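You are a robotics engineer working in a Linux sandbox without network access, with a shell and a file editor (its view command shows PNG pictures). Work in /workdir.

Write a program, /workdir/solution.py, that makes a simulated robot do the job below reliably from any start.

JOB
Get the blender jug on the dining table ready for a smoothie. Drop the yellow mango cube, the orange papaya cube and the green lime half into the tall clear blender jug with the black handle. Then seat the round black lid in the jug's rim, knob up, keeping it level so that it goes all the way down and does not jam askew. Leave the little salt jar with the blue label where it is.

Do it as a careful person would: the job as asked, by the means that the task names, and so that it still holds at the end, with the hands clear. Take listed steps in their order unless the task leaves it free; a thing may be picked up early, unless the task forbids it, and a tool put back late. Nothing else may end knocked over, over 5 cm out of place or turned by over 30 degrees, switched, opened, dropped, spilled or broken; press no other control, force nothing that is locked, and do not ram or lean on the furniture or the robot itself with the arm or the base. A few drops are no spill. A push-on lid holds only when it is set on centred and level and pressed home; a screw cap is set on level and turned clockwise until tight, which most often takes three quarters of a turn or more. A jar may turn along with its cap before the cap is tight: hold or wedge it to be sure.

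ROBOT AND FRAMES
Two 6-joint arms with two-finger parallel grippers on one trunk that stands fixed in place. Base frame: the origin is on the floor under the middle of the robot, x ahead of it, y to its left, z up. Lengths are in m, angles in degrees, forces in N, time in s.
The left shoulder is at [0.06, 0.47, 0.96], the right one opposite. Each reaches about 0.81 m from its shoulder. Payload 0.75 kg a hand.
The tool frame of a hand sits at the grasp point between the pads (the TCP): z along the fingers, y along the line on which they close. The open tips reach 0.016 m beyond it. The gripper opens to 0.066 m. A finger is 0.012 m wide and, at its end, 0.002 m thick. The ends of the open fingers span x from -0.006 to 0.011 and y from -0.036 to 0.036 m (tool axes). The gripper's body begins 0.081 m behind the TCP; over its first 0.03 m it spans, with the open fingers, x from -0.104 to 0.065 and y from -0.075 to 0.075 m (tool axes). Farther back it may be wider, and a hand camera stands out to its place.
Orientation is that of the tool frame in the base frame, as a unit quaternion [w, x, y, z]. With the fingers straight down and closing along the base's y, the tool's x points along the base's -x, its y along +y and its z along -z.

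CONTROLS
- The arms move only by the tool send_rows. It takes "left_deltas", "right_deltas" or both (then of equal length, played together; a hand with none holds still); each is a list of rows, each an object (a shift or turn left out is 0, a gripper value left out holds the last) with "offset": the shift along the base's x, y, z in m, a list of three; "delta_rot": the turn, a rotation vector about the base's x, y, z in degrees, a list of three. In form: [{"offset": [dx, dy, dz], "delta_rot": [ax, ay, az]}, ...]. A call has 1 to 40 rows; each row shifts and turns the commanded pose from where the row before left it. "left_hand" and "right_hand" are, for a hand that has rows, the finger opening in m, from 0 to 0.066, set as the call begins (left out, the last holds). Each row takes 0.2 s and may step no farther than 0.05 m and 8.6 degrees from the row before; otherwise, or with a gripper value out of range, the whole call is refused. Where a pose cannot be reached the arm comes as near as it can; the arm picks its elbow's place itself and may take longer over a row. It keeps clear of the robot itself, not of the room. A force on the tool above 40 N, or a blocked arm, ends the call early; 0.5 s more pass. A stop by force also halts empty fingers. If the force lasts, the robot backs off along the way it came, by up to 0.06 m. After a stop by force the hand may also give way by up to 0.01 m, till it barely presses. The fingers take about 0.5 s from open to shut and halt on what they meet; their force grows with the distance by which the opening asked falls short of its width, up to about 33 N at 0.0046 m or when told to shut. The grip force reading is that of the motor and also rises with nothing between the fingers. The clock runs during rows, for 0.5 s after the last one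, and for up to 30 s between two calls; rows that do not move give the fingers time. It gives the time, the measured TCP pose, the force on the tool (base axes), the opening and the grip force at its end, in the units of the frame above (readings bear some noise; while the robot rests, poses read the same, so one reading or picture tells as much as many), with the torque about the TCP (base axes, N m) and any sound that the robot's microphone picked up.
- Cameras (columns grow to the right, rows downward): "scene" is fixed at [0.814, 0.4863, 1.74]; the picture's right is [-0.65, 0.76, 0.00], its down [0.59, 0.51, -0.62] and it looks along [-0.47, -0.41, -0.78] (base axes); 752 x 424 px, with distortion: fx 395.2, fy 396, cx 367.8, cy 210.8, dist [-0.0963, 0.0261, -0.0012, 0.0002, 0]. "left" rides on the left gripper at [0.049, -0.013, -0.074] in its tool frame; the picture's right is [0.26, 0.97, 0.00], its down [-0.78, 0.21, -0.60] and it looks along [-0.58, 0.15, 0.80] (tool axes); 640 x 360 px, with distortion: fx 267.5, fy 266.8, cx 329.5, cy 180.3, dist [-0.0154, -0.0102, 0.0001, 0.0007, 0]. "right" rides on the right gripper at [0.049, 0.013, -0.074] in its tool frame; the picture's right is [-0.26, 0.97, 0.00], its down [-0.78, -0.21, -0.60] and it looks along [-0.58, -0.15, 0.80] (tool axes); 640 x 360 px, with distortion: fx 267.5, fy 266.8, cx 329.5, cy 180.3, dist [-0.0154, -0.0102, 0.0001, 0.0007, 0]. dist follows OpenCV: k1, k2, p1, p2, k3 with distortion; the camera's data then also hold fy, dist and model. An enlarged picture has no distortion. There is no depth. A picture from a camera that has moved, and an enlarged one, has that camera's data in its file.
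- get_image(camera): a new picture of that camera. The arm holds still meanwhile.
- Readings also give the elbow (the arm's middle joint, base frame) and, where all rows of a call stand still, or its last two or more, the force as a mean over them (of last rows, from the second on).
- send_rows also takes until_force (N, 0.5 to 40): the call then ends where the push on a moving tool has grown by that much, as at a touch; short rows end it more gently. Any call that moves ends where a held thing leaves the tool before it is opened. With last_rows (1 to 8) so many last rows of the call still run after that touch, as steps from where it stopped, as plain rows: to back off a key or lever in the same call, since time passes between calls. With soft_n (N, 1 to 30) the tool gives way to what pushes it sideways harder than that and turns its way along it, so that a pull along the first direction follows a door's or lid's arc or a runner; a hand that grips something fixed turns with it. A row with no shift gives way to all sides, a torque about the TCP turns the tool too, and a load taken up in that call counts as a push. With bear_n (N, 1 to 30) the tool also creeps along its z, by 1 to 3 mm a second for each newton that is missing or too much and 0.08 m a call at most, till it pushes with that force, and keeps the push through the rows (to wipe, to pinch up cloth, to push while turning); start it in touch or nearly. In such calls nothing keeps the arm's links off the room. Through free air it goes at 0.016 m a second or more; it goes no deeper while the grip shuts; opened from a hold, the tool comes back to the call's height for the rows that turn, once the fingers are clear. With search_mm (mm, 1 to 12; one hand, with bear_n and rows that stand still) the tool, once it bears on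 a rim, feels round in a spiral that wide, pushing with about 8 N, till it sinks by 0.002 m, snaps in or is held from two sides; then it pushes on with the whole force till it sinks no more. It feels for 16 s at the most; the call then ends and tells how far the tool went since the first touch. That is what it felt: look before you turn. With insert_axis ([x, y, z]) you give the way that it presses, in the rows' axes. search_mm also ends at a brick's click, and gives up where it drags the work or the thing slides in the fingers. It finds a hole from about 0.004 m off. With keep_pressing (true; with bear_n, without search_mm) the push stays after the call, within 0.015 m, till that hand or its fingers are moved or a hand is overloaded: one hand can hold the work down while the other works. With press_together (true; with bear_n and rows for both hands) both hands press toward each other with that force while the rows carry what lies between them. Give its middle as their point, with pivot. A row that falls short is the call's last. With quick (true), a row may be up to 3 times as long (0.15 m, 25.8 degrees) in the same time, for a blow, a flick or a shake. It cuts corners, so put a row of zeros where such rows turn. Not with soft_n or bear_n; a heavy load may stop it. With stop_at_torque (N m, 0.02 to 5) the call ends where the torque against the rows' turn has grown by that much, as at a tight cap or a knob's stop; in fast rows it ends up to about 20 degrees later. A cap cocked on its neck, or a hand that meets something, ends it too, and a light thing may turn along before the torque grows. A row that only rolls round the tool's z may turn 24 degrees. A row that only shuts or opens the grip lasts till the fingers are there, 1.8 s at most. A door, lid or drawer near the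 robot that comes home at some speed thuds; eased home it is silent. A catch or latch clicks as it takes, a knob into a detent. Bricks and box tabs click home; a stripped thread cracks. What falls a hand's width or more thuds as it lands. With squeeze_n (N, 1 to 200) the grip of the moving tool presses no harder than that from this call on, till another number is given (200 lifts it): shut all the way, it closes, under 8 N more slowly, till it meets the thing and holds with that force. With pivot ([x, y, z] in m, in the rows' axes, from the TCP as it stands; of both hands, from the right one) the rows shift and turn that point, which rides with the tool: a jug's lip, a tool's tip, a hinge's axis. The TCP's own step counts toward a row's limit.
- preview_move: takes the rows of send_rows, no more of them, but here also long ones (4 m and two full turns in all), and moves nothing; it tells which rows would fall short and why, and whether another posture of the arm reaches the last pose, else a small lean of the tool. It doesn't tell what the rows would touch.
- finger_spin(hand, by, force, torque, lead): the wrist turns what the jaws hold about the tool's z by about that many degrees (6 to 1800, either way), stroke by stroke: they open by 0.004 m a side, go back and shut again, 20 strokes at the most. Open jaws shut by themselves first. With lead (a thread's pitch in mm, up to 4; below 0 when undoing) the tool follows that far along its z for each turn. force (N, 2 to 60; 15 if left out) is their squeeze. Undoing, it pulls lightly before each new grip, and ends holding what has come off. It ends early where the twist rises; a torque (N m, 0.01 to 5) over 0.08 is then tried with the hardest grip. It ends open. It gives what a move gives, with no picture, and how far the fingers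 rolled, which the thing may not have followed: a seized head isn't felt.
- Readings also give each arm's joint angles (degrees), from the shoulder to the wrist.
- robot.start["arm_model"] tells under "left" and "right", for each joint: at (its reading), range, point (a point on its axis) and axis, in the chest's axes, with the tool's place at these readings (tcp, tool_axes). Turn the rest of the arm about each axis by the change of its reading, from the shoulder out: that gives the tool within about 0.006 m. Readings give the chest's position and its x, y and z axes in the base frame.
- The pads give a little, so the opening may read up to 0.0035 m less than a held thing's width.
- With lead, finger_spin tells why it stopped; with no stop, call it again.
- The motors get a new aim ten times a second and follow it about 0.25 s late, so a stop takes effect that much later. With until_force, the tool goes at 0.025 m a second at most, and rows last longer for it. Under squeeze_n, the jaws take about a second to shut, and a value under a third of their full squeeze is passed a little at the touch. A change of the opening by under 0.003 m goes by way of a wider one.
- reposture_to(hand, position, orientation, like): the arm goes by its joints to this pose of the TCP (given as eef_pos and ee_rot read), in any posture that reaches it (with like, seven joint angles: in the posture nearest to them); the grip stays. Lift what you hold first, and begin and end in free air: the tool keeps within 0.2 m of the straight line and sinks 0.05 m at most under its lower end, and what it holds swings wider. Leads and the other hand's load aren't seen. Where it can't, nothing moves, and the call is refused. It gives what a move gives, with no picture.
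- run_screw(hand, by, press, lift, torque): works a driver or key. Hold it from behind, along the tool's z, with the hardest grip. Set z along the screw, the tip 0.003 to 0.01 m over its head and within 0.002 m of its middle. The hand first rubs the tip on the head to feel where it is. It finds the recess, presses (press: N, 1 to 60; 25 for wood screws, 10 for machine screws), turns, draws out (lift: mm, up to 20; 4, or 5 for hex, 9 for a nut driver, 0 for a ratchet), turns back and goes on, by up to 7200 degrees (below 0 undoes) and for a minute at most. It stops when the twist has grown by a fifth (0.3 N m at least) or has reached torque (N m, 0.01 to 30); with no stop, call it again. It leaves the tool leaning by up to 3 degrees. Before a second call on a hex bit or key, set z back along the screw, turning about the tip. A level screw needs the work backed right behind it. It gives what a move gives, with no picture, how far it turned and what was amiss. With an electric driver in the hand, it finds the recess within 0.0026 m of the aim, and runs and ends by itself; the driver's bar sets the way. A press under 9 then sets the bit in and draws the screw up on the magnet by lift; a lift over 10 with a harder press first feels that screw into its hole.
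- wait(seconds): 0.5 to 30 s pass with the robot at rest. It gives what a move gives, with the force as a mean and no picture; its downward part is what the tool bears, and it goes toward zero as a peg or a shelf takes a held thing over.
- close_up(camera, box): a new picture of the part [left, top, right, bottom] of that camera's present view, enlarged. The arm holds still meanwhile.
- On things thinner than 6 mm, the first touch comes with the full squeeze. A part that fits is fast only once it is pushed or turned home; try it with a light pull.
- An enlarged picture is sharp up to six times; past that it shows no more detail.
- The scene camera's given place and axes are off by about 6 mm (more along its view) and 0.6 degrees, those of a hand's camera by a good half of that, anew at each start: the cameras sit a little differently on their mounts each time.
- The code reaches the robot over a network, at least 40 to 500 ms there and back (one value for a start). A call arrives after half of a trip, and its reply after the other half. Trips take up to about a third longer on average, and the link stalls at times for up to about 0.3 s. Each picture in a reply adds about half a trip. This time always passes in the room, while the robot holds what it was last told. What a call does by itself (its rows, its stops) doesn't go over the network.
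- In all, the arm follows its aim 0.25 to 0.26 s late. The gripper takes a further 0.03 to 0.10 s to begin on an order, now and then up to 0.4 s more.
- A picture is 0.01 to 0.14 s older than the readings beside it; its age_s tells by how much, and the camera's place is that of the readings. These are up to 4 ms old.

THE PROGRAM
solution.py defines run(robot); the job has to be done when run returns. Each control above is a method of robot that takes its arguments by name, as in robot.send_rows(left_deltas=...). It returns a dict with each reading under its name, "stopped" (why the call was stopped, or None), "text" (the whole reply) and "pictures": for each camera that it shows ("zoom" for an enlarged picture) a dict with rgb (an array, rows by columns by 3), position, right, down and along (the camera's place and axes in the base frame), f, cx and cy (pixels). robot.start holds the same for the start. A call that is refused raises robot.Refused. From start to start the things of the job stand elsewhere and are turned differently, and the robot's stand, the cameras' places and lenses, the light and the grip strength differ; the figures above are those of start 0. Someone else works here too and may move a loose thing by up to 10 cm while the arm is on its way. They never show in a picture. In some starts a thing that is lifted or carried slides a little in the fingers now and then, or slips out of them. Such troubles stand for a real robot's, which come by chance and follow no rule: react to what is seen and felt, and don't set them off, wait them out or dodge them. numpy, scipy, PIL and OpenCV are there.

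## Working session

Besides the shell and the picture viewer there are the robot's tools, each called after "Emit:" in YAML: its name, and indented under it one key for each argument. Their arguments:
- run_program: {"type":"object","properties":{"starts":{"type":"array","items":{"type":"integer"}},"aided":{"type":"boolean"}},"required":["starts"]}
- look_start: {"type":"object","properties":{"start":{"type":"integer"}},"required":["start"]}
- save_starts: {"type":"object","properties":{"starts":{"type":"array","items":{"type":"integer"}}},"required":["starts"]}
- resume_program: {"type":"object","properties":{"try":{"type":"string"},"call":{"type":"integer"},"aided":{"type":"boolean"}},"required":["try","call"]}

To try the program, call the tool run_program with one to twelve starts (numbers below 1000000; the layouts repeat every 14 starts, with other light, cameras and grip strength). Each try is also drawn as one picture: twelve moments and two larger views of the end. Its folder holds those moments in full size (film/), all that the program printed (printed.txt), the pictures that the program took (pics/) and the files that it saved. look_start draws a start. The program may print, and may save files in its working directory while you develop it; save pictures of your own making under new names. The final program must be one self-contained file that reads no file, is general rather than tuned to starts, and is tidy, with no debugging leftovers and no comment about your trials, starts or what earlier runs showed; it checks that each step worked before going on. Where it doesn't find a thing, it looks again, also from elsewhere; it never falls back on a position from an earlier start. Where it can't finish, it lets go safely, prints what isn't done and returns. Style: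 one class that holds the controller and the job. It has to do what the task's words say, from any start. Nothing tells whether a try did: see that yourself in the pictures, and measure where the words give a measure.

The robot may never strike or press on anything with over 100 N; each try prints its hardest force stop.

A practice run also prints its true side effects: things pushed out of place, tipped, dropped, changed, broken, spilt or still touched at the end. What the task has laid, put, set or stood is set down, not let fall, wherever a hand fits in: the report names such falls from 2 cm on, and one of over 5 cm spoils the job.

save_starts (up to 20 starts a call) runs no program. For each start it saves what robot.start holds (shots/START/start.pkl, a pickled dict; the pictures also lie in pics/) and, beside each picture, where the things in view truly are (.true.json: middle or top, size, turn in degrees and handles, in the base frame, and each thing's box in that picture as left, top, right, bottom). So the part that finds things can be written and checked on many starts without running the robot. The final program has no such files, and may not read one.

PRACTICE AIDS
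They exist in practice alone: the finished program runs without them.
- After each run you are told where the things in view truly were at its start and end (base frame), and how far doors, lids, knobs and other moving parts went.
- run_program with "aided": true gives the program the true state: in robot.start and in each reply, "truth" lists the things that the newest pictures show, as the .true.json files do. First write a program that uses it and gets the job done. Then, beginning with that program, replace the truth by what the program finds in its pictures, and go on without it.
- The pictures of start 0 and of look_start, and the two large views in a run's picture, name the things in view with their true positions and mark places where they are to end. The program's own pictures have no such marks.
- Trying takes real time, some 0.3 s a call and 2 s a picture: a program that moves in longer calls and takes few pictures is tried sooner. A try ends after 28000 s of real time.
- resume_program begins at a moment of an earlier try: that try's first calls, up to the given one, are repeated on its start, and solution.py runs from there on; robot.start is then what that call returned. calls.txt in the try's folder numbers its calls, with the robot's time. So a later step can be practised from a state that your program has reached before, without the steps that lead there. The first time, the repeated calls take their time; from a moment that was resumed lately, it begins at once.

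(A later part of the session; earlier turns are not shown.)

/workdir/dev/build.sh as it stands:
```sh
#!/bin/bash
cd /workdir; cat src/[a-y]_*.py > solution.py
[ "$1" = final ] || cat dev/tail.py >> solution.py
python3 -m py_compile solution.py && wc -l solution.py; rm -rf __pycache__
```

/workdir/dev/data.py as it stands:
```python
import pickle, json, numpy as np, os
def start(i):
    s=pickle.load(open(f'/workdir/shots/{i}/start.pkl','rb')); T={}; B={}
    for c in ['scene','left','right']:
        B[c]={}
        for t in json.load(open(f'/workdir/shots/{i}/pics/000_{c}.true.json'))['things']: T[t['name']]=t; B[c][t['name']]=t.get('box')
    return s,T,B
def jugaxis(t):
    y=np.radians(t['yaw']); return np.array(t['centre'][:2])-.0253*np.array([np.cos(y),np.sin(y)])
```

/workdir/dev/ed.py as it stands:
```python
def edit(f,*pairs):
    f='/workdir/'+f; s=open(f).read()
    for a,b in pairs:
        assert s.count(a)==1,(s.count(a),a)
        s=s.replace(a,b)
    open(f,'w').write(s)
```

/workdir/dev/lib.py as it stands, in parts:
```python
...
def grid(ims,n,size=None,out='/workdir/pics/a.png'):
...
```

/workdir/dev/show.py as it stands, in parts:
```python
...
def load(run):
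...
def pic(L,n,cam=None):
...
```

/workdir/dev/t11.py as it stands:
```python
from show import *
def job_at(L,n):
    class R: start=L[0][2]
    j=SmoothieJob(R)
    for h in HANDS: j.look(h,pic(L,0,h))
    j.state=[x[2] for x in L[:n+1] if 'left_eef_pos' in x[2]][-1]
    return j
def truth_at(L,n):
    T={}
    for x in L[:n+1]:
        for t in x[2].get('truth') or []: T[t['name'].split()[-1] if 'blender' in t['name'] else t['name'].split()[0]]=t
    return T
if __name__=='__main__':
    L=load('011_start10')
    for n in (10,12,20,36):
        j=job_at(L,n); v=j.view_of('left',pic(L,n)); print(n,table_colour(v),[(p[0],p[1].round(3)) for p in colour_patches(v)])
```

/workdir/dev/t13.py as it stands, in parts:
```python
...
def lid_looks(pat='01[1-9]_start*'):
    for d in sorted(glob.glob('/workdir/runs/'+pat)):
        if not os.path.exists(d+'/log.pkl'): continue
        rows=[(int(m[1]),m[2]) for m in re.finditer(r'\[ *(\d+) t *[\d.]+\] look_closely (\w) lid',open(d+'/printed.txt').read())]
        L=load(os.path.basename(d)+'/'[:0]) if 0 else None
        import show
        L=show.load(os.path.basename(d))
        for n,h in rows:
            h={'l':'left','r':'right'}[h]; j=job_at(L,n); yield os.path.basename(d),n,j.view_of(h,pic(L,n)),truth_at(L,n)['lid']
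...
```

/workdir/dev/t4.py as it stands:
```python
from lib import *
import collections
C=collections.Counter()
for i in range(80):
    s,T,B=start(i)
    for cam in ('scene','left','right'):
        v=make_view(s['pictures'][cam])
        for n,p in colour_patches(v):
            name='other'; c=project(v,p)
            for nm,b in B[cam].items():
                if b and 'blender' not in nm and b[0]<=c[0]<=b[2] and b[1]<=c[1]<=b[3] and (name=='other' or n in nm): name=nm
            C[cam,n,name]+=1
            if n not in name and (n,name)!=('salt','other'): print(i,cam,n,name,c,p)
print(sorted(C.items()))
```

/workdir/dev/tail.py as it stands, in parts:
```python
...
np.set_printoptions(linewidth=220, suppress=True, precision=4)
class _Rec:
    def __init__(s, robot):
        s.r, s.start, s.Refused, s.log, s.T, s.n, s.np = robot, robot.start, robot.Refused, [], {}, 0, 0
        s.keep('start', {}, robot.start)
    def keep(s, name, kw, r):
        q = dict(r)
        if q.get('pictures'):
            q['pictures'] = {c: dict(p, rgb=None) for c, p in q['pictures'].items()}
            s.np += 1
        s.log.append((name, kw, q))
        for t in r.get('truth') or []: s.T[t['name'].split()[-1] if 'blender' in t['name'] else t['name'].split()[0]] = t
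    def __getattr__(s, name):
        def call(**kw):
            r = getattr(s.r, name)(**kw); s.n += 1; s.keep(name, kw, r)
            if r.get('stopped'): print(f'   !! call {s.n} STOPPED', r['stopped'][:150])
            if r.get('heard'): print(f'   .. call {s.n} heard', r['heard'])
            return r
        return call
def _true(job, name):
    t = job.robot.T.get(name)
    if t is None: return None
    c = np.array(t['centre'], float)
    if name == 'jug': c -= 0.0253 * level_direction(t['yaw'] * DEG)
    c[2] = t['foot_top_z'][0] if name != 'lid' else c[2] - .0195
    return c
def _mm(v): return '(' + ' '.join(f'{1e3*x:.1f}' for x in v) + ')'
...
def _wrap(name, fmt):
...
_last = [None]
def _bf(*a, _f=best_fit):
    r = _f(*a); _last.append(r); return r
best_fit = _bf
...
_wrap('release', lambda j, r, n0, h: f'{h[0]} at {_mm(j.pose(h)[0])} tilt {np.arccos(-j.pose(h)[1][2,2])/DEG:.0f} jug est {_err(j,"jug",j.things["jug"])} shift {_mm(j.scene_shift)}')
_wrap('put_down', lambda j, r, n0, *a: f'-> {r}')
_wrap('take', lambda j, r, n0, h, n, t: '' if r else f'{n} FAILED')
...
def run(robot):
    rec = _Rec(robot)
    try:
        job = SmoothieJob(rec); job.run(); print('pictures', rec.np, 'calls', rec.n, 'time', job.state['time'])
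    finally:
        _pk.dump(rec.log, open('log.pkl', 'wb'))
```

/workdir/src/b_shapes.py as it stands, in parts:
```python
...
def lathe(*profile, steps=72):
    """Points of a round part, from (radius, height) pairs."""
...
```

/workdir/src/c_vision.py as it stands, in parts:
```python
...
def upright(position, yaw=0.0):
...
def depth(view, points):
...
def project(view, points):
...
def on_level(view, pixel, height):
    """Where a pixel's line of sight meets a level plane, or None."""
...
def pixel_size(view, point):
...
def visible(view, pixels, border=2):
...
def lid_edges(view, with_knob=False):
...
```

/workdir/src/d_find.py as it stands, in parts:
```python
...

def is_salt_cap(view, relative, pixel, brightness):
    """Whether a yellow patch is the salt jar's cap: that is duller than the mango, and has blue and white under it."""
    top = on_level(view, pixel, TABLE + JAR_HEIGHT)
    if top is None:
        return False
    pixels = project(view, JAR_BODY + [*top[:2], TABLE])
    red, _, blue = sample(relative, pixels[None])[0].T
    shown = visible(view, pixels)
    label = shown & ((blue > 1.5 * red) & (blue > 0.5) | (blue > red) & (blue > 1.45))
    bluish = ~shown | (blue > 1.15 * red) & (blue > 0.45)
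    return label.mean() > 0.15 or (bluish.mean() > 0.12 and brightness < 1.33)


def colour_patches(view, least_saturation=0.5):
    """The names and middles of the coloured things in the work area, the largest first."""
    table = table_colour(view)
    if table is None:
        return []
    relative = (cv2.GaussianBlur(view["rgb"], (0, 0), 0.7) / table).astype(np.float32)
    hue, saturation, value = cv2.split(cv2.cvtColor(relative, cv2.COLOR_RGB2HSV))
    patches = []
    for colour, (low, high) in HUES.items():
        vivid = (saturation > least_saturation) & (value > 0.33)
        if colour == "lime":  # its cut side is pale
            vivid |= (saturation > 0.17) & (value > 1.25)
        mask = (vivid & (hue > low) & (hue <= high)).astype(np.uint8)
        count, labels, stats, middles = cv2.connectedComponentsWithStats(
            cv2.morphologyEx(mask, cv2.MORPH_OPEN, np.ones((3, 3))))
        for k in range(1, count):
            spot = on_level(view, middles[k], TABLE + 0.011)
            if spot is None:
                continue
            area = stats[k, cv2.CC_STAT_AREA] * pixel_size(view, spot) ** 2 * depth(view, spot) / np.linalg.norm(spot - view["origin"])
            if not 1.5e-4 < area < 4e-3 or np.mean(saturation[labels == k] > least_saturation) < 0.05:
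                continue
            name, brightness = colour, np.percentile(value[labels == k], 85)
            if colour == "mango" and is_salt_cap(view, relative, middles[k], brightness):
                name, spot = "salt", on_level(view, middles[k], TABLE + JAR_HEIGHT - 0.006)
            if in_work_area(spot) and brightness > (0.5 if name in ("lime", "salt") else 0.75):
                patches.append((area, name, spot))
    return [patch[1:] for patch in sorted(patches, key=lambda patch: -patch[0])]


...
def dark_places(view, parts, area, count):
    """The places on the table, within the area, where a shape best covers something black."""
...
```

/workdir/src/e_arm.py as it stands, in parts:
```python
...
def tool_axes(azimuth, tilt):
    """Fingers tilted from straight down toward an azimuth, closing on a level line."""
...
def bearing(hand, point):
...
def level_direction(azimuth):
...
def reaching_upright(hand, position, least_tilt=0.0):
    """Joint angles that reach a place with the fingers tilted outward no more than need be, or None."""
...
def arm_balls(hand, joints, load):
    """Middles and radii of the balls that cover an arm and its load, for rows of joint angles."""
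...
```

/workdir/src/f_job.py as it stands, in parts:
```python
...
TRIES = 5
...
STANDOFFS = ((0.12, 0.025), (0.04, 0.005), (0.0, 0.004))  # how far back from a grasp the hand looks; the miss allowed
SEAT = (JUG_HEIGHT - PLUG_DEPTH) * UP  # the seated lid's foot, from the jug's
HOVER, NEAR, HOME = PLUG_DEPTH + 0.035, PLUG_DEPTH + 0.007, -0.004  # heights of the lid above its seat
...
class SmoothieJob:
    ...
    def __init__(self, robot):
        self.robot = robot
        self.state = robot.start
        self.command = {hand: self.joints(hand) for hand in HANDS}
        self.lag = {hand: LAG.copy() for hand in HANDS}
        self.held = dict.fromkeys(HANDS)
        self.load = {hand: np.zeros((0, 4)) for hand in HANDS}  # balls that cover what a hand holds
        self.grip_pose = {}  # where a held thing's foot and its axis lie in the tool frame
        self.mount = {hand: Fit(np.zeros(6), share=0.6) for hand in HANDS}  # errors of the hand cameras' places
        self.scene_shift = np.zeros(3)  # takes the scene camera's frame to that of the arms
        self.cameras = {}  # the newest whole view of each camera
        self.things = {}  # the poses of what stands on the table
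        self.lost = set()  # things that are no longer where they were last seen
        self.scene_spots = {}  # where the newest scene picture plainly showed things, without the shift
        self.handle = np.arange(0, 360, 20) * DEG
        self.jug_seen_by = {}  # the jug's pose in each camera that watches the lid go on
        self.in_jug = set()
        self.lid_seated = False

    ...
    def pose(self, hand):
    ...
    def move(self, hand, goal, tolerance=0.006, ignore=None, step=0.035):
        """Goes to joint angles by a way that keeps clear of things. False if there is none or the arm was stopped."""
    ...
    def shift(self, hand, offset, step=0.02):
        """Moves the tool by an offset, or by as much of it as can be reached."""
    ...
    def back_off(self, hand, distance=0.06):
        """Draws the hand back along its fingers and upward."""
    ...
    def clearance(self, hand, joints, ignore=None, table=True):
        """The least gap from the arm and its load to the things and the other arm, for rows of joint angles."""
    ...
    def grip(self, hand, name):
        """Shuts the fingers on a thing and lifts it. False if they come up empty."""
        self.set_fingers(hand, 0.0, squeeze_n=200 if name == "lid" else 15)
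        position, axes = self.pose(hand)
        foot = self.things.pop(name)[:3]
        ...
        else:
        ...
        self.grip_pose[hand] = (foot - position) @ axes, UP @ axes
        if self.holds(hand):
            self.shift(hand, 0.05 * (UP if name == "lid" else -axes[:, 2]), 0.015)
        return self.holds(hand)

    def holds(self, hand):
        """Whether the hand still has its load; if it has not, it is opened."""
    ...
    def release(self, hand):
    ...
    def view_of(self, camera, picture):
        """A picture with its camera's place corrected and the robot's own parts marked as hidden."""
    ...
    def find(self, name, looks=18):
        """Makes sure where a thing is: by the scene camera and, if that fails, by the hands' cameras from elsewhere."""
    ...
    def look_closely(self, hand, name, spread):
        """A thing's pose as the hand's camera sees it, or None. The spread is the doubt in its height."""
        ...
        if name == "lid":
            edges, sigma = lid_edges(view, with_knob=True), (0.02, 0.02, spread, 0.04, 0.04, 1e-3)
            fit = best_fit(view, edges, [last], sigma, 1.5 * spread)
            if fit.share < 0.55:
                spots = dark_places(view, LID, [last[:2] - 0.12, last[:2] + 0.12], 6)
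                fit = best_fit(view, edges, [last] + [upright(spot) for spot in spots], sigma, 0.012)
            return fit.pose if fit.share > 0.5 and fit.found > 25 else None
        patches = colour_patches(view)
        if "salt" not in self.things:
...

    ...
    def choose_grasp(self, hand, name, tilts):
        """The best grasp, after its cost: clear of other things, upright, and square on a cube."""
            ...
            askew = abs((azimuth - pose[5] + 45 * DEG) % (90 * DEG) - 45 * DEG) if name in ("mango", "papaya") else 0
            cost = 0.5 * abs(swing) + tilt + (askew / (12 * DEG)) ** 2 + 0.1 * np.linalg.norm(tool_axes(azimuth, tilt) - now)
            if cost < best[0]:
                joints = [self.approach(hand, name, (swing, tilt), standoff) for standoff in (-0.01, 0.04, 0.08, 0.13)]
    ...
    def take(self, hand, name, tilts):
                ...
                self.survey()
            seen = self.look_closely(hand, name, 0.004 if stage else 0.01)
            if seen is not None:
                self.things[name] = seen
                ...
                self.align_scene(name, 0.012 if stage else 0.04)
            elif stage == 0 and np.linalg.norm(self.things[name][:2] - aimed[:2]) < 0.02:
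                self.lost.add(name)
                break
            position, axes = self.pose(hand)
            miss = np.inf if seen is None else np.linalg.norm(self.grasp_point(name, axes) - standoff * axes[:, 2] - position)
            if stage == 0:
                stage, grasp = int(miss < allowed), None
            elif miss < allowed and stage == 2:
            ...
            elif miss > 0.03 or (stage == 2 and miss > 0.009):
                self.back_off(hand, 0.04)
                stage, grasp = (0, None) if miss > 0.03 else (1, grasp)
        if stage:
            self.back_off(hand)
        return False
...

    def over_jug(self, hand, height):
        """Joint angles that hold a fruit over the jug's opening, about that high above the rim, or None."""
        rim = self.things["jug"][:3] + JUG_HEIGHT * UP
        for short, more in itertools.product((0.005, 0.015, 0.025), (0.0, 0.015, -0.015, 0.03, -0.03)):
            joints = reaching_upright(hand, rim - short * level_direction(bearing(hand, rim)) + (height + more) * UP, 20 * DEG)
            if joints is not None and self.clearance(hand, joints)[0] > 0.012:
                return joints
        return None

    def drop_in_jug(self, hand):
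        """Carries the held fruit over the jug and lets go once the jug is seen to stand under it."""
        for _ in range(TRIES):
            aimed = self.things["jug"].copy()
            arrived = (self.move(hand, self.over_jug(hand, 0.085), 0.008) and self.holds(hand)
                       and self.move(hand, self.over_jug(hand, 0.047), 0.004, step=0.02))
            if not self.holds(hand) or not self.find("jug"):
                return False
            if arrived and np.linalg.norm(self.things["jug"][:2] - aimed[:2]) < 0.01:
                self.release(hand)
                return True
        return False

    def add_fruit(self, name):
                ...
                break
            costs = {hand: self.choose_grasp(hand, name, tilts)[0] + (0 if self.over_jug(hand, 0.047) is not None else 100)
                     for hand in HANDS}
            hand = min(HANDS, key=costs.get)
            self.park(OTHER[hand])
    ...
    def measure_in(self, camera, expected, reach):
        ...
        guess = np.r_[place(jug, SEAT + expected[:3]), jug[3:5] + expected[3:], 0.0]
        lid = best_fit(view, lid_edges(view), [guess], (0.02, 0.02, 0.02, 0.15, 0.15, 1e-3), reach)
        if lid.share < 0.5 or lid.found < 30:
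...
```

```bash
cd /workdir/dev && python3 - <<'E'
from ed import edit
edit('src/d_find.py',
('''def is_salt_cap(view, relative, pixel, brightness):
    """Whether a yellow patch is the salt jar's cap: that is duller than the mango, and has blue and white under it."""
    top = on_level(view, pixel, TABLE + JAR_HEIGHT)
    if top is None:
        return False
''','''def true_area(view, pixel_count, point):
    """The area, square to the line of sight, of a patch of pixels that shows something at a point."""
    return pixel_count * pixel_size(view, point) ** 2 * depth(view, point) / np.linalg.norm(point - view["origin"])


def is_salt_cap(view, relative, pixel, pixel_count, brightness):
    """Whether a yellow patch is the salt jar's cap: that is duller than the mango, and has blue and white under it."""
    top = on_level(view, pixel, TABLE + JAR_HEIGHT)
    if top is None:
        return False
'''),
('''    bluish = ~shown | (blue > 1.15 * red) & (blue > 0.45)
''','''    bluish = np.where(shown, (blue > 1.15 * red) & (blue > 0.45), true_area(view, pixel_count, top) > 6e-4)
'''),
('''def colour_patches(view, least_saturation=0.5):
    """The names and middles of the coloured things in the work area, the largest first."""
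''','''def colour_patches(view, least_saturation=0.5, height=TABLE + 0.011):
    """The names and middles of the coloured things in the work area, the largest first. Fruit is put at the height."""
'''),
('''            spot = on_level(view, middles[k], TABLE + 0.011)
            if spot is None:
                continue
            area = stats[k, cv2.CC_STAT_AREA] * pixel_size(view, spot) ** 2 * depth(view, spot) / np.linalg.norm(spot - view["origin"])
''','''            spot, pixel_count = on_level(view, middles[k], height), stats[k, cv2.CC_STAT_AREA]
            area = 0.0 if spot is None else true_area(view, pixel_count, spot)
'''),
('''            if colour == "mango" and is_salt_cap(view, relative, middles[k], brightness):
''','''            on_table = height < TABLE + JAR_HEIGHT
            if colour == "mango" and on_table and is_salt_cap(view, relative, middles[k], pixel_count, brightness):
'''))
edit('src/f_job.py',
('''            edges, sigma = lid_edges(view, with_knob=True), (0.02, 0.02, spread, 0.04, 0.04, 1e-3)
            fit = best_fit(view, edges, [last], sigma, 1.5 * spread)
            if fit.share < 0.55:
                spots = dark_places(view, LID, [last[:2] - 0.12, last[:2] + 0.12], 6)
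                fit = best_fit(view, edges, [last] + [upright(spot) for spot in spots], sigma, 0.012)
            return fit.pose if fit.share > 0.5 and fit.found > 25 else None
''','''            edges, sigma = lid_edges(view, with_knob=True), (0.02, 0.02, spread, 0.06, 0.06, 1e-3)
            fit = best_fit(view, edges, [last], sigma, 0.012, retries=120)
            if fit.score < 25:
                spots = dark_places(view, LID, [last[:2] - 0.12, last[:2] + 0.12], 6)
                fit = best_fit(view, edges, [upright(spot) for spot in spots], sigma, 0.012, retries=60)
            return fit.pose if fit.share > 0.55 and fit.score > 25 else None
'''),
('''            seen = self.look_closely(hand, name, 0.004 if stage else 0.01)
''','''            seen = self.look_closely(hand, name, 0.005 if stage else 0.012)
'''),
('''        self.in_jug = set()
''','''        self.failed_grasps = []  # tool axes with which the thing in hand for now could not be taken
        self.in_jug = set()
'''),
('''            cost = 0.5 * abs(swing) + tilt + (askew / (12 * DEG)) ** 2 + 0.1 * np.linalg.norm(tool_axes(azimuth, tilt) - now)
''','''            axes = tool_axes(azimuth, tilt)
            cost = 0.5 * abs(swing) + tilt + (askew / (12 * DEG)) ** 2 + 0.1 * np.linalg.norm(axes - now)
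            cost += sum(np.exp(-4 * np.sum((axes - failed) ** 2)) for failed in self.failed_grasps[name])
'''),
('''        self.failed_grasps = []  # tool axes with which the thing in hand for now could not be taken
''','''        self.failed_grasps = collections.defaultdict(list)  # the tool axes with which a thing could not be taken
'''),
('''            elif stage == 0 and np.linalg.norm(self.things[name][:2] - aimed[:2]) < 0.02:
                self.lost.add(name)
                break
            position, axes = self.pose(hand)
''','''            elif stage == 0 and np.linalg.norm(self.things[name][:2] - aimed[:2]) < 0.02:
                self.lost.add(name)
                break
            elif stage == 2 and self.failed_grasps[name]:  # the fingers will tell whether it is there
                return self.grip(hand, name)
            position, axes = self.pose(hand)
'''),
('''                self.back_off(hand, 0.04)
                stage, grasp = (0, None) if miss > 0.03 else (1, grasp)
        if stage:
''','''                self.failed_grasps[name].append(axes)
                self.back_off(hand, 0.04)
                stage, grasp = (0, None) if miss > 0.03 else (1, grasp)
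        self.failed_grasps[name].append(self.pose(hand)[1])
        if stage:
'''),
('''        if self.holds(hand):
            self.shift(hand, 0.05 * (UP if name == "lid" else -axes[:, 2]), 0.015)
        return self.holds(hand)
''','''        if name == "lid" and abs(self.state[hand + "_gripper_width"] - KNOB_WIDTH) > 0.006:
            self.release(hand)
        self.shift(hand, 0.05 * (UP if name == "lid" else -axes[:, 2]), 0.015)
        return self.holds(hand)
'''),
('''    def over_jug(self, hand, height):
        """Joint angles that hold a fruit over the jug's opening, about that high above the rim, or None."""
        rim = self.things["jug"][:3] + JUG_HEIGHT * UP
        for short, more in itertools.product((0.005, 0.015, 0.025), (0.0, 0.015, -0.015, 0.03, -0.03)):
            joints = reaching_upright(hand, rim - short * level_direction(bearing(hand, rim)) + (height + more) * UP, 20 * DEG)
            if joints is not None and self.clearance(hand, joints)[0] > 0.012:
                return joints
        return None

    def drop_in_jug(self, hand):
        """Carries the held fruit over the jug and lets go once the jug is seen to stand under it."""
        for _ in range(TRIES):
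            aimed = self.things["jug"].copy()
            arrived = (self.move(hand, self.over_jug(hand, 0.085), 0.008) and self.holds(hand)
                       and self.move(hand, self.over_jug(hand, 0.047), 0.004, step=0.02))
            if not self.holds(hand) or not self.find("jug"):
                return False
            if arrived and np.linalg.norm(self.things["jug"][:2] - aimed[:2]) < 0.01:
                self.release(hand)
                return True
        return False
''','''    def over_rim(self, hand, rim, least_height):
        """Joint angles that hold a fruit over the middle of the rim, as low as leaves the hand clear of it; or None."""
        ring = rim + lathe((JUG_RADIUS, 0.0), steps=36)
        for short, more in itertools.product((0.0, 0.012, 0.025), (0.0, 0.01, 0.02, 0.03, 0.045, -0.015)):
            spot = rim - short * level_direction(bearing(hand, rim)) + (least_height + more) * UP
            joints = reaching_upright(hand, spot, 20 * DEG)
            if joints is not None:
                middles, radii = arm_balls(hand, joints, np.zeros((0, 4)))
                if (np.linalg.norm(middles[0, :, None] - ring, axis=-1).min(1) - radii).min() > 0.02:
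                    return joints
        return None

    def rim_from_fruit(self, hand):
        """The middle of the rim in the arm's frame, from where the newest scene picture has it and the held fruit."""
        rim, fruit = self.things["jug"][:3] + JUG_HEIGHT * UP, self.pose(hand)[0]
        offsets = [fruit - middle for name, middle in colour_patches(self.cameras["scene"], height=fruit[2])
                   if name == self.held[hand] and np.linalg.norm(fruit - middle) < 0.04]
        return rim + offsets[0] if offsets else rim

    def drop_in_jug(self, hand):
        """Carries the held fruit over the jug, and lets it go from low down once the jug is seen to be under it."""
        rim, height = self.things["jug"][:3] + JUG_HEIGHT * UP, HIGH_OVER_RIM
        for _ in range(2 * TRIES):
            arrived = self.move(hand, self.over_rim(hand, rim, height), 0.005,
                                step=0.035 if height == HIGH_OVER_RIM else 0.015)
            if not self.holds(hand) or not self.find("jug"):
                return False
            aimed, rim = rim, self.rim_from_fruit(hand)
            miss = np.linalg.norm(rim - aimed)
            if arrived and height == LOW_OVER_RIM and miss < 0.012:
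                self.release(hand)
                self.shift(hand, 0.04 * UP)
                return True
            height = LOW_OVER_RIM if arrived and miss < 0.03 else HIGH_OVER_RIM
        return False
'''),
('''            costs = {hand: self.choose_grasp(hand, name, tilts)[0] + (0 if self.over_jug(hand, 0.047) is not None else 100)
                     for hand in HANDS}
''','''            rim = self.things["jug"][:3] + JUG_HEIGHT * UP
            costs = {hand: self.choose_grasp(hand, name, tilts)[0]
                     + 100 * (self.over_rim(hand, rim, HIGH_OVER_RIM) is None) for hand in HANDS}
'''),
('''SEAT = (JUG''','''HIGH_OVER_RIM, LOW_OVER_RIM = 0.075, 0.02  # where a fruit is carried to, and where it is let go
SEAT = (JUG'''),
('''(0.02, 0.02, 0.02, 0.15, 0.15, 1e-3), reach)''','''(0.02, 0.02, 0.02, 0.15, 0.15, 1e-3), reach, retries=50)'''),
)
edit('dev/tail.py',
('''def _bf(*a, _f=best_fit):
    r = _f(*a);''','''def _bf(*a, _f=best_fit, **k):
    r = _f(*a, **k);'''),
('''            if r.get('heard'): print(f'   .. call {s.n} heard', r['heard'])
''','''            if r.get('heard'):
                text = ''
                if 'jug' in old:
                    j = old['jug']; ax = np.array(j['centre'][:2]) - .0253 * level_direction(j['yaw'] * DEG)[:2]
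                    for k in FRUITS:
                        if k in old and old[k]['centre'][2] > 1.0:
                            text = f"DROP {k} z {old[k]['centre'][2]} r {1e3*np.linalg.norm(old[k]['centre'][:2]-ax):.0f} tilt {old[k]['tilt']} jug moved {_mm(np.subtract(s.T['jug']['centre'], j['centre']))}"
                print(f'   .. call {s.n} heard', r['heard'], text)
'''),
('''            r = getattr(s.r, name)(**kw);''','''            old = dict(s.T); r = getattr(s.r, name)(**kw);'''),
('''_wrap('put_down',''','''_wrap('rim_from_fruit', lambda j, r, n0, h: f'correction {_mm(r - j.things["jug"][:3] - JUG_HEIGHT * UP)} tool-rim {_mm(j.pose(h)[0] - r)}' + (f' TRUE {_mm(j.robot.T[j.held[h]]["centre"] - _true(j, "jug") - JUG_HEIGHT * UP)}' if j.robot.T else ''))
_wrap('put_down','''),
('''        _pk.dump(rec.log, open('log.pkl', 'wb'))''','''        _pk.dump(rec.log, open('log.pkl', 'wb'))
        _out.close()
        for line in open('trace.txt'):
            if any(w in line for w in ('!!', 'FAILED', 'NOT SEEN', 'NO GOAL', 'put_down', 'None', 'Not ', 'The lid', 'pictures', '-> False', 'ok=False', 'refused')) or 'DROP' in line and '(0.0 0.0 0.0)' not in line: _print(line.rstrip()[:130])'''),
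('''class _Rec:''','''_print, _out = print, None
def print(*a):
    _print(*a, file=_out)
class _Rec:'''),
('''    rec = _Rec(robot)
''','''    global _out
    _out = open('trace.txt', 'w'); rec = _Rec(robot)
'''),
)
E
sed -i "s#open(d+'/printed.txt')#open(d+('/trace.txt' if os.path.exists(d+'/trace.txt') else '/printed.txt'))#" t13.py
./build.sh; python3 t11.py; python3 t4.py | tail -5; cat t9.py
```

```text
1359 solution.py
10 [160. 138. 140.] [('salt', array([0.59, 0.26, 0.9 ])), ('papaya', array([0.49, 0.26, 0.83])), ('mango', array([0.4 , 0.25, 0.83]))]
12 [150. 130. 131.] [('salt', array([0.59, 0.26, 0.9 ])), ('papaya', array([0.49, 0.26, 0.83])), ('mango', array([0.4 , 0.25, 0.83]))]
20 [162. 140. 142.] [('mango', array([0.4 , 0.25, 0.83])), ('papaya', array([0.49, 0.26, 0.83]))]
36 [167. 145. 146.] [('papaya', array([0.49, 0.26, 0.83])), ('mango', array([0.4 , 0.25, 0.83]))]
76 scene mango other [393.03 418.46] [0.6  0.2  0.83]
[(('left', 'lime', 'lime half'), 72), (('left', 'mango', 'mango chunk'), 76), (('left', 'papaya', 'papaya chunk'), 73), (('left', 'salt', 'other'), 67), (('scene', 'lime', 'lime half'), 80), (('scene', 'mango', 'mango chunk'), 80), (('scene', 'mango', 'other'), 1), (('scene', 'papaya', 'papaya chunk'), 80), (('scene', 'salt', 'other'), 74)]
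# dry run of planning on the saved starts, with true places
from lib import *
import time,types
for i in range(14):
    s,T,B=start(i); job=SmoothieJob(types.SimpleNamespace(start=s))
    job.things={n:upright([*T[k]['centre'][:2],.82],T[k]['yaw']*DEG) for n,k in [('mango','mango chunk'),('papaya','papaya chunk'),('lime','lime half'),('lid','blender lid')]}
    job.things['jug']=upright([*jugaxis(T['blender jug']),.82]); job.handle=[T['blender jug']['yaw']*DEG]
    for c in ('left','scene'):
        for n,p,a in colour_patches(make_view(s['pictures'][c])):
            if n=='salt': job.things['salt']=upright(p)
    row=f'{i:2d} '; t0=time.time()
    for n in FRUITS:
        c,g=job.choose_grasp('left',n,np.arange(0,51,5)*DEG); q=job.approach('left',n,g,0)
        r=job.route('left',job.approach('left',n,g,.12),None)
        row+=f"{n[0]} c{c:.1f} sw{g[0]/DEG:.0f} t{g[1]/DEG:.0f} gap{job.clearance('left',q,n,False)[0]*1e3:.0f} r{r and len(r)} | "; job.things.pop(n)
    q=job.over_jug('left',.047); r=job.route('left',job.over_jug('left',.085),None); row+=f"drop t{180-q[[1,2,4]].sum()/DEG:.0f} r{r and len(r)} | "
    for h in HANDS:
        t=job.seating_tilts(h); c,g=job.choose_grasp(h,'lid',t); row+=f"{h[0]} {t[0]/DEG if len(t) else -1:.0f} c{c:.1f} w{job.watching(h) is not None} "
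    print(row,f'{time.time()-t0:.1f}s')
```

```bash
cd /workdir/dev && python3 - <<'E'
from ed import edit
edit('src/d_find.py',
('''    bluish = np.where(shown, (blue > 1.15 * red) & (blue > 0.45), true_area(view, pixel_count, top) > 6e-4)
''','''    may_be_as_large = true_area(view, pixel_count, top) > 6e-4 or not visible(view, pixel, border=10)
    bluish = np.where(shown, (blue > 1.15 * red) & (blue > 0.45), may_be_as_large)
'''))
E
./build.sh; python3 t4.py | tail -3
```

```text
1360 solution.py
[(('left', 'lime', 'lime half'), 72), (('left', 'mango', 'mango chunk'), 76), (('left', 'papaya', 'papaya chunk'), 73), (('left', 'salt', 'other'), 67), (('scene', 'lime', 'lime half'), 80), (('scene', 'mango', 'mango chunk'), 80), (('scene', 'papaya', 'papaya chunk'), 80), (('scene', 'salt', 'other'), 75)]
```

Emit:
run_program:
  starts: [10,13,5,2,3,4,6,8,11]
  aided: true

```text
start 10: the program ran to its end; ended at 222 s after 139 calls; force stops 0; side effects: none; picture: runs/016_start10/film.png
truly, at the start (base frame, m): mango chunk middle [0.403, 0.243, 0.831], turned -27.0 degrees; blender jug middle [0.566, 0.046, 0.923], turned -5.0 degrees; papaya chunk middle [0.49, 0.255, 0.831], turned -48.0 degrees; lime half middle [0.318, 0.364, 0.833], turned -7.0 degrees; blender lid middle [0.359, -0.081, 0.839], turned 101.0 degrees
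truly, at the end (base frame, m): mango chunk middle [0.545, 0.081, 0.858], turned -98.0 degrees; blender jug middle [0.566, 0.046, 0.923], turned -5.0 degrees; papaya chunk middle [0.51, 0.036, 0.857], turned -70.0 degrees; lime half middle [0.569, 0.049, 0.863], turned -163.0 degrees; blender lid middle [0.539, 0.048, 1.032], turned 125.0 degrees
   !! call 92 STOPPED stopped in row 5 (left hand): the held thing left the tool; the commanded pose is now the measured one
[ 94 t145.8] grip lid -> False width 0.066
[ 94 t145.8] take lid FAILED
The lid is seated.
pictures 54 calls 139 time 222.2

start 13: the program ran to its end; ended at 268 s after 152 calls; force stops 0; side effects: none; picture: runs/016_start13/film.png
truly, at the start (base frame, m): mango chunk middle [0.37, 0.374, 0.831], turned -138.0 degrees; blender jug middle [0.616, 0.07, 0.923], turned -39.0 degrees; papaya chunk middle [0.636, 0.36, 0.831], turned -100.0 degrees; lime half middle [0.295, 0.409, 0.833], turned -143.0 degrees; blender lid middle [0.382, -0.204, 0.839], turned -30.0 degrees
truly, at the end (base frame, m): mango chunk middle [0.607, 0.052, 0.86], turned 117.0 degrees; blender jug middle [0.616, 0.07, 0.923], turned -39.0 degrees; papaya chunk middle [0.566, 0.092, 0.858], turned 169.0 degrees; lime half middle [0.614, 0.099, 0.863], turned 169.0 degrees; blender lid middle [0.594, 0.085, 1.032], turned 10.0 degrees
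The lid is seated.
pictures 61 calls 152 time 267.8

start 5: the program ran to its end; ended at 169 s after 110 calls; force stops 0; side effects: none; picture: runs/016_start5/film.png
truly, at the start (base frame, m): mango chunk middle [0.423, 0.385, 0.831], turned 76.0 degrees; blender jug middle [0.48, 0.12, 0.923], turned -157.0 degrees; papaya chunk middle [0.477, 0.292, 0.831], turned -82.0 degrees; lime half middle [0.319, 0.434, 0.833], turned -112.0 degrees; blender lid middle [0.366, -0.21, 0.839], turned 15.0 degrees
truly, at the end (base frame, m): mango chunk middle [0.537, 0.122, 0.858], turned 82.0 degrees; blender jug middle [0.48, 0.12, 0.923], turned -157.0 degrees; papaya chunk middle [0.471, 0.138, 0.857], turned -100.0 degrees; lime half middle [0.497, 0.103, 0.869], turned -149.0 degrees; blender lid middle [0.504, 0.129, 1.032], turned 44.0 degrees
The lid is seated.
pictures 50 calls 110 time 169.3

start 2: the program ran to its end; ended at 179 s after 121 calls; force stops 4, the hardest at 40 N; side effects: none; picture: runs/016_start2/film.png
truly, at the start (base frame, m): mango chunk middle [0.402, 0.282, 0.831], turned 124.0 degrees; blender jug middle [0.469, 0.075, 0.923], turned 159.0 degrees; papaya chunk middle [0.498, 0.241, 0.831], turned -53.0 degrees; lime half middle [0.376, 0.42, 0.833], turned 57.0 degrees; blender lid middle [0.43, -0.185, 0.839], turned 106.0 degrees
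truly, at the end (base frame, m): mango chunk middle [0.463, 0.083, 0.857], turned -118.0 degrees; blender jug middle [0.469, 0.075, 0.923], turned 159.0 degrees; papaya chunk middle [0.493, 0.098, 0.86], turned 93.0 degrees; lime half middle [0.504, 0.054, 0.864], turned 10.0 degrees; blender lid middle [0.492, 0.067, 1.032], turned 117.0 degrees
   !! call 22 STOPPED stopped in row 4 (left hand): the force on the tool passed its limit at 40 N (the readings are from after th
[ 22 t 31.4] move l ok=False calls 1 at (489.0 59.8 1079.8) err (189.0 -410.2 -80.2)
   !! call 41 STOPPED stopped in row 2 (left hand): the force on the tool passed its limit at 40 N (the readings are from after th
[ 41 t 61.2] move l ok=False calls 2 at (490.3 59.5 1095.8) err (-1.5 1.6 -4.2)
   !! call 68 STOPPED stopped in row 2 (left hand): the force on the tool passed its limit at 40 N (the readings are from after th
[ 68 t 99.9] move l ok=False calls 2 at (493.7 58.1 1094.7) err (1.8 0.0 -5.3)
   !! call 78 STOPPED stopped in row 3 (left hand): the force on the tool passed its limit at 40 N (the readings are from after th
[ 78 t112.1] move l ok=False calls 1 at (487.4 57.2 1069.9) err (187.4 -412.8 -90.1)
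The lid is seated.
pictures 52 calls 121 time 178.9

start 3: the program ran to its end; ended at 185 s after 121 calls; force stops 0; side effects: none; picture: runs/016_start3/film.png
truly, at the start (base frame, m): mango chunk middle [0.452, 0.163, 0.831], turned 110.0 degrees; blender jug middle [0.528, -0.008, 0.923], turned 129.0 degrees; papaya chunk middle [0.557, 0.324, 0.831], turned 177.0 degrees; lime half middle [0.37, 0.401, 0.833], turned -126.0 degrees; blender lid middle [0.488, -0.231, 0.839], turned -95.0 degrees
truly, at the end (base frame, m): mango chunk middle [0.511, -0.022, 0.858], turned 82.0 degrees; blender jug middle [0.528, -0.008, 0.923], turned 129.0 degrees; papaya chunk middle [0.554, -0.058, 0.857], turned -163.0 degrees; lime half middle [0.578, -0.013, 0.87], turned 122.0 degrees; blender lid middle [0.543, -0.025, 1.032], turned -81.0 degrees
The lid is seated.
pictures 50 calls 121 time 184.7

start 4: the program ran to its end; ended at 212 s after 123 calls; force stops 0; side effects: none; picture: runs/016_start4/film.png
truly, at the start (base frame, m): mango chunk middle [0.367, 0.245, 0.831], turned -83.0 degrees; blender jug middle [0.459, 0.043, 0.923], turned 94.0 degrees; papaya chunk middle [0.618, 0.351, 0.831], turned 164.0 degrees; lime half middle [0.349, 0.414, 0.833], turned -69.0 degrees; blender lid middle [0.421, -0.262, 0.839], turned -4.0 degrees
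truly, at the end (base frame, m): mango chunk middle [0.492, 0.006, 0.859], turned 160.0 degrees; blender jug middle [0.459, 0.043, 0.923], turned 93.0 degrees; papaya chunk middle [0.446, -0.01, 0.864], turned 154.0 degrees; lime half middle [0.458, 0.039, 0.863], turned -107.0 degrees; blender lid middle [0.461, 0.016, 1.032], turned 14.0 degrees
The lid is seated.
pictures 51 calls 123 time 212.1

start 6: the program ran to its end; ended at 213 s after 157 calls; force stops 5, the hardest at 40 N; side effects: none; picture: runs/016_start6/film.png
truly, at the start (base frame, m): mango chunk middle [0.31, 0.143, 0.831], turned -41.0 degrees; blender jug middle [0.52, -0.019, 0.923], turned -177.0 degrees; papaya chunk middle [0.412, 0.126, 0.831], turned 134.0 degrees; lime half middle [0.3, 0.236, 0.833], turned -86.0 degrees; blender lid middle [0.505, -0.218, 0.839], turned 40.0 degrees
truly, at the end (base frame, m): mango chunk middle [0.58, -0.024, 0.86], turned -17.0 degrees; blender jug middle [0.52, -0.019, 0.923], turned -177.0 degrees; papaya chunk middle [0.531, 0.01, 0.858], turned 127.0 degrees; lime half middle [0.549, -0.05, 0.864], turned 129.0 degrees; blender lid middle [0.544, -0.019, 1.032], turned -36.0 degrees
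[  6 t  9.5] find salt -> False calls 4 in_jug set()
   !! call 29 STOPPED stopped in row 3 (left hand): the force on the tool passed its limit at 40 N (the readings are from after th
[ 29 t 41.2] move l ok=False calls 1 at (543.4 3.2 1069.7) err (243.4 -466.8 -90.3)
   !! call 60 STOPPED stopped in row 4 (left hand): the force on the tool passed its limit at 40 N (the readings are from after th
[ 60 t 82.0] move l ok=False calls 1 at (543.2 -6.8 1085.6) err (243.2 -476.8 -74.4)
   !! call 82 STOPPED stopped in row 2 (left hand): the force on the tool passed its limit at 40 N (the readings are from after th
[ 82 t111.6] move l ok=False calls 2 at (541.4 -18.3 1094.9) err (1.3 -1.8 -5.1)
   !! call 86 STOPPED stopped in row 2 (left hand): the force on the tool passed its limit at 40 N (the readings are from after th
[ 86 t114.8] move l ok=False calls 2 at (540.1 1.7 1096.8) err (-1.1 1.5 -3.2)
   !! call 96 STOPPED stopped in row 3 (left hand): the force on the tool passed its limit at 40 N (the readings are from after th
[ 96 t123.9] move l ok=False calls 1 at (537.8 2.8 1073.6) err (237.8 -467.2 -86.4)
   !! call 111 STOPPED stopped in row 5 (right hand): the held thing left the tool; the commanded pose is now the measured one
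[113 t149.3] grip lid -> False width 0.0655
[113 t149.3] take lid FAILED
The lid is seated.
pictures 59 calls 157 time 213.4

start 8: the program ran to its end; ended at 172 s after 113 calls; force stops 0; side effects: none; picture: runs/016_start8/film.png
truly, at the start (base frame, m): mango chunk middle [0.336, 0.22, 0.831], turned 102.0 degrees; blender jug middle [0.483, 0.059, 0.923], turned 1.0 degrees; papaya chunk middle [0.539, 0.313, 0.831], turned 140.0 degrees; lime half middle [0.318, 0.39, 0.833], turned -172.0 degrees; blender lid middle [0.452, -0.208, 0.839], turned -102.0 degrees
truly, at the end (base frame, m): mango chunk middle [0.426, 0.069, 0.857], turned 70.0 degrees; blender jug middle [0.483, 0.059, 0.923], turned 1.0 degrees; papaya chunk middle [0.463, 0.092, 0.861], turned -100.0 degrees; lime half middle [0.458, 0.035, 0.864], turned -177.0 degrees; blender lid middle [0.457, 0.062, 1.032], turned -82.0 degrees
The lid is seated.
pictures 50 calls 113 time 171.6

start 11: the program ran to its end; ended at 264 s after 152 calls; force stops 0; side effects: none; picture: runs/016_start11/film.png
truly, at the start (base frame, m): mango chunk middle [0.375, 0.174, 0.831], turned 102.0 degrees; blender jug middle [0.469, -0.005, 0.923], turned -55.0 degrees; papaya chunk middle [0.514, 0.169, 0.831], turned -136.0 degrees; lime half middle [0.363, 0.365, 0.833], turned -21.0 degrees; blender lid middle [0.469, -0.246, 0.839], turned -97.0 degrees
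truly, at the end (base frame, m): mango chunk middle [0.434, 0.041, 0.858], turned 38.0 degrees; blender jug middle [0.469, -0.005, 0.923], turned -55.0 degrees; papaya chunk middle [0.473, 0.042, 0.858], turned -125.0 degrees; lime half middle [0.454, -0.01, 0.862], turned 18.0 degrees; blender lid middle [0.453, 0.015, 1.032], turned -75.0 degrees
   !! call 63 STOPPED stopped in row 7 (left hand): the held thing left the tool; the commanded pose is now the measured one
[ 65 t116.1] grip lime -> False width 0.0662
[ 65 t116.1] take lime FAILED
   !! call 77 STOPPED stopped in row 8 (left hand): the held thing left the tool; the commanded pose is now the measured one
[ 77 t137.3] move l ok=False calls 1 at (382.1 356.5 1041.7) err (-67.7 340.5 -58.3)
The lid is seated.
pictures 59 calls 152 time 264.2
```

```bash
cd /workdir/dev && cat > t15.py <<'E'
from lib import *
rows=[]
for d in sorted(glob.glob('/workdir/runs/01[16]_start*')):
    L=pickle.load(open(d+'/log.pkl','rb')); mx=[]
    for n,(name,kw,r) in enumerate(L):
        if name!='send_rows': continue
        h='left' if 'left_deltas' in kw else 'right'
        w,x,y,z=r[h+'_ee_rot']; R=Rotation.from_quat([x,y,z,w]).as_matrix(); p=np.array(r[h+'_eef_pos'])
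        wd=np.linalg.norm(p-HAND*R[:,2]-SHOULDERS[h]); f=np.linalg.norm(r[h+'_ft_force']); rows.append((wd,f,bool(r['stopped'] and 'force' in r['stopped'])))
        if rows[-1][2]: print(d[-12:],n,'wrist %.4f'%wd,'tilt %.0f'%(np.arccos(-R[2,2])/DEG),r[h+'_ft_force'],r[h+'_joint angles'],r['stopped'][60:400] if n==22 else '')
A=np.array(rows)
for a,b in zip([0,.45,.5,.55,.57,.58,.585,.59,.595,.6],[.45,.5,.55,.57,.58,.585,.59,.595,.6,.62]):
    m=(A[:,0]>=a)&(A[:,0]<b)
    if m.any(): print(a,b,m.sum(),np.percentile(A[m,1],[50,90,100]),A[m,2].sum())
print(np.linalg.norm(UPPER_ARM)+FOREARM)
E
python3 t15.py; grep -h "DROP\|rim_from" ../runs/016_start{2,13,10}/trace.txt | cut -c1-150
```

```text
s/016_start2 22 wrist 0.5970 tilt 23 [-19.6, 19.0, -12.8] [43.6, 38.7, 0.0, 30.6, 0.3, 87.4, 0.1] ts limit at 40 N (the readings are from after the stop); the commanded pose is now the measured one
s/016_start2 41 wrist 0.5931 tilt 27 [-22.7, 23.0, -16.3] [43.5, 35.4, 0.0, 34.3, 0.4, 83.2, -0.1] 
s/016_start2 68 wrist 0.5944 tilt 27 [-23.9, 23.1, -16.3] [43.5, 36.1, 0.0, 33.5, 0.1, 82.9, -0.1] 
s/016_start2 78 wrist 0.5958 tilt 22 [-20.0, 18.9, -12.5] [43.9, 38.9, 0.0, 32.0, 0.1, 86.8, 0.2] 
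s/016_start6 29 wrist 0.5935 tilt 43 [-25.3, 24.6, -13.9] [44.0, 42.0, 0.0, 34.0, 0.0, 61.1, 0.2] 
s/016_start6 60 wrist 0.5969 tilt 46 [-24.4, 23.6, -12.8] [44.5, 42.7, 0.0, 31.0, 0.5, 60.4, -0.6] 
s/016_start6 82 wrist 0.5954 tilt 50 [-9.7, 8.2, -1.6] [45.5, 42.0, 0.0, 32.3, -0.5, 56.2, 0.3] 
s/016_start6 86 wrist 0.5898 tilt 47 [-23.4, 22.4, -14.8] [44.2, 38.5, 0.0, 37.1, 0.3, 57.1, 0.0] 
s/016_start6 96 wrist 0.5955 tilt 42 [-25.3, 23.5, -13.9] [44.2, 42.2, 0.0, 32.4, 0.5, 63.5, 0.0] 
0 0.45 519 [ 8.77 14.25 28.18] 0.0
0.45 0.5 211 [13.32 17.91 22.71] 0.0
0.5 0.55 63 [ 9.42 22.49 27.17] 0.0
0.55 0.57 133 [17.94 29.06 33.67] 0.0
0.57 0.58 63 [24.06 32.8  34.72] 0.0
0.58 0.585 33 [23.47 32.58 35.76] 0.0
0.585 0.59 68 [24.65 33.39 35.68] 1.0
0.59 0.595 114 [24.24 34.56 39.37] 3.0
0.595 0.6 52 [29.61 37.22 38.32] 5.0
0.6059411708155671
[ 17 t 22.6] rim_from_fruit correction (0.0 0.0 -0.0) tool-rim (-2.4 -0.8 73.6) TRUE (-3.6 -11.9 70.0)
[ 19 t 25.5] rim_from_fruit correction (0.0 0.0 -0.0) tool-rim (-0.3 -1.1 21.1) TRUE (-1.6 -11.9 17.0)
   .. call 20 heard thud DROP mango z 1.042 r 12 tilt 21 jug moved (0.0 0.0 0.0)
[ 43 t 62.2] rim_from_fruit correction (0.0 0.0 -0.0) tool-rim (-1.4 2.1 71.0) TRUE (-4.6 -6.9 65.0)
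[ 45 t 64.2] rim_from_fruit correction (0.0 0.0 -0.0) tool-rim (-1.2 2.1 71.3) TRUE (-4.6 -6.9 65.0)
[ 47 t 66.8] rim_from_fruit correction (0.0 0.0 -0.0) tool-rim (-0.5 -0.4 23.7) TRUE (-4.6 -8.9 17.0)
   .. call 48 heard thud DROP papaya z 1.042 r 10 tilt 6 jug moved (0.0 0.0 0.0)
[ 70 t101.0] rim_from_fruit correction (0.0 0.0 -0.0) tool-rim (1.9 0.9 69.9) TRUE (1.4 -10.9 67.0)
[ 73 t104.0] rim_from_fruit correction (0.0 0.0 -0.0) tool-rim (1.2 -1.2 73.7) TRUE (0.4 -12.9 71.0)
[ 75 t106.6] rim_from_fruit correction (0.0 0.0 -0.0) tool-rim (-1.6 -2.0 23.3) TRUE (-2.6 -12.9 19.0)
   .. call 76 heard thud DROP lime z 1.044 r 13 tilt 21 jug moved (0.0 0.0 0.0)
[ 21 t 34.4] rim_from_fruit correction (19.1 7.8 -0.0) tool-rim (-18.4 -9.0 78.2) TRUE (-10.3 1.1 84.0)
[ 24 t 38.6] rim_from_fruit correction (16.3 4.7 -0.0) tool-rim (3.7 3.3 18.9) TRUE (9.7 10.1 21.0)
[ 48 t 86.5] rim_from_fruit correction (19.6 2.0 -0.0) tool-rim (-21.1 -5.1 73.0) TRUE (-23.3 -1.9 75.0)
[ 50 t 89.4] rim_from_fruit correction (23.5 5.9 -0.0) tool-rim (-3.7 -4.4 21.1) TRUE (-1.3 2.1 23.0)
   .. call 51 heard thud DROP papaya z 1.048 r 2 tilt 8 jug moved (0.0 0.0 0.0)
[ 72 t131.2] rim_from_fruit correction (19.3 7.9 -0.0) tool-rim (-18.6 -10.2 73.3) TRUE (-21.3 -2.9 78.0)
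[ 74 t134.0] rim_from_fruit correction (17.3 8.5 -0.0) tool-rim (1.8 -1.2 15.9) TRUE (-1.3 6.1 19.0)
   .. call 75 heard thud DROP lime z 1.044 r 6 tilt 36 jug moved (0.0 0.0 0.0)
[ 22 t 30.8] rim_from_fruit correction (-4.8 -2.5 -0.0) tool-rim (5.8 2.9 75.0) TRUE (-0.8 7.8 67.0)
[ 24 t 33.3] rim_from_fruit correction (-3.3 -3.5 -0.0) tool-rim (-4.9 1.9 20.0) TRUE (-9.8 5.8 12.0)
   .. call 25 heard thud DROP mango z 1.037 r 11 tilt 15 jug moved (0.0 0.0 0.0)
[ 45 t 68.4] rim_from_fruit correction (-5.0 1.8 -0.0) tool-rim (7.4 1.3 75.2) TRUE (3.2 4.8 68.0)
[ 47 t 70.6] rim_from_fruit correction (-4.6 1.3 -0.0) tool-rim (1.3 1.8 20.6) TRUE (-3.8 5.8 14.0)
   .. call 48 heard thud DROP papaya z 1.039 r 7 tilt 31 jug moved (0.0 0.0 0.0)
[ 68 t104.8] rim_from_fruit correction (-2.3 -1.9 -0.0) tool-rim (0.9 1.9 70.2) TRUE (-9.8 5.8 66.0)
[ 71 t108.6] rim_from_fruit correction (-3.7 0.5 -0.0) tool-rim (-0.8 -1.9 20.8) TRUE (-11.8 4.8 15.0)
   .. call 72 heard thud DROP lime z 1.04 r 13 tilt 28 jug moved (0.0 0.0 0.0)
```

```bash
cd /workdir/dev && python3 - <<'E'
from t11 import *
import re
ims=[]
for d in sorted(glob.glob('/workdir/runs/016_start*')):
    run=os.path.basename(d); L=load(run); txt=open(d+'/trace.txt').read()
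    ms=list(re.finditer(r'\[ *(\d+) t *[\d.]+\] rim_from_fruit correction \((\S+) (\S+)',txt))
    miss=[int(m[1]) for m in ms if m[2]=='0.0' and m[3]=='0.0']; print(run,len(ms),'missed',miss)
    for n in miss[:1]+miss[-1:]:
        j=job_at(L,n); v=j.view_of('scene',pic(L,n)); u=project(v,j.pose('left')[0]).astype(int)
        ims.append(cv2.resize(bgr(v,.7)[max(u[1]-40,0):u[1]+40,u[0]-40:u[0]+40],(320,320),interpolation=cv2.INTER_CUBIC))
grid(ims[:8],4)
E
grep -h DROP ../runs/016_start*/trace.txt | awk '{print $7,$9,$11,$13,$16,$17}' | tr '\n' ';'
```

```text
016_start10 6 missed []
016_start11 6 missed []
016_start13 6 missed []
016_start2 8 missed [17, 19, 43, 45, 47, 70, 73, 75]
016_start3 6 missed []
016_start4 6 missed []
016_start5 6 missed [38, 40]
016_start6 8 missed [55, 57]
016_start8 6 missed []
mango 1.037 11 15 (0.0 0.0;papaya 1.039 7 31 (0.0 0.0;lime 1.04 13 28 (0.0 0.0;mango 1.034 8 8 (0.0 0.0;papaya 1.038 6 3 (0.0 0.0;lime 1.037 14 20 (0.0 0.0;papaya 1.048 2 8 (0.0 0.0;lime 1.044 6 36 (0.0 0.0;mango 1.042 12 21 (0.0 0.0;papaya 1.042 10 6 (0.0 0.0;lime 1.044 13 21 (0.0 0.0;mango 1.034 9 16 (0.0 0.0;papaya 1.038 10 26 (0.0 0.0;lime 1.039 14 43 (0.0 0.0;mango 1.033 13 27 (0.0 0.0;papaya 1.036 7 9 (0.0 0.0;lime 1.042 15 21 (0.0 0.0;mango 1.034 8 16 (0.0 0.0;papaya 1.032 16 20 (0.0 0.0;lime 1.037 24 20 (0.0 0.0;DROP z r tilt moved (0.0;papaya 1.036 2 33 (0.0 0.0;mango 1.036 13 20 (0.0 0.0;papaya 1.035 9 1 (0.0 0.0;lime 1.033 17 19 (0.0 0.0;
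```

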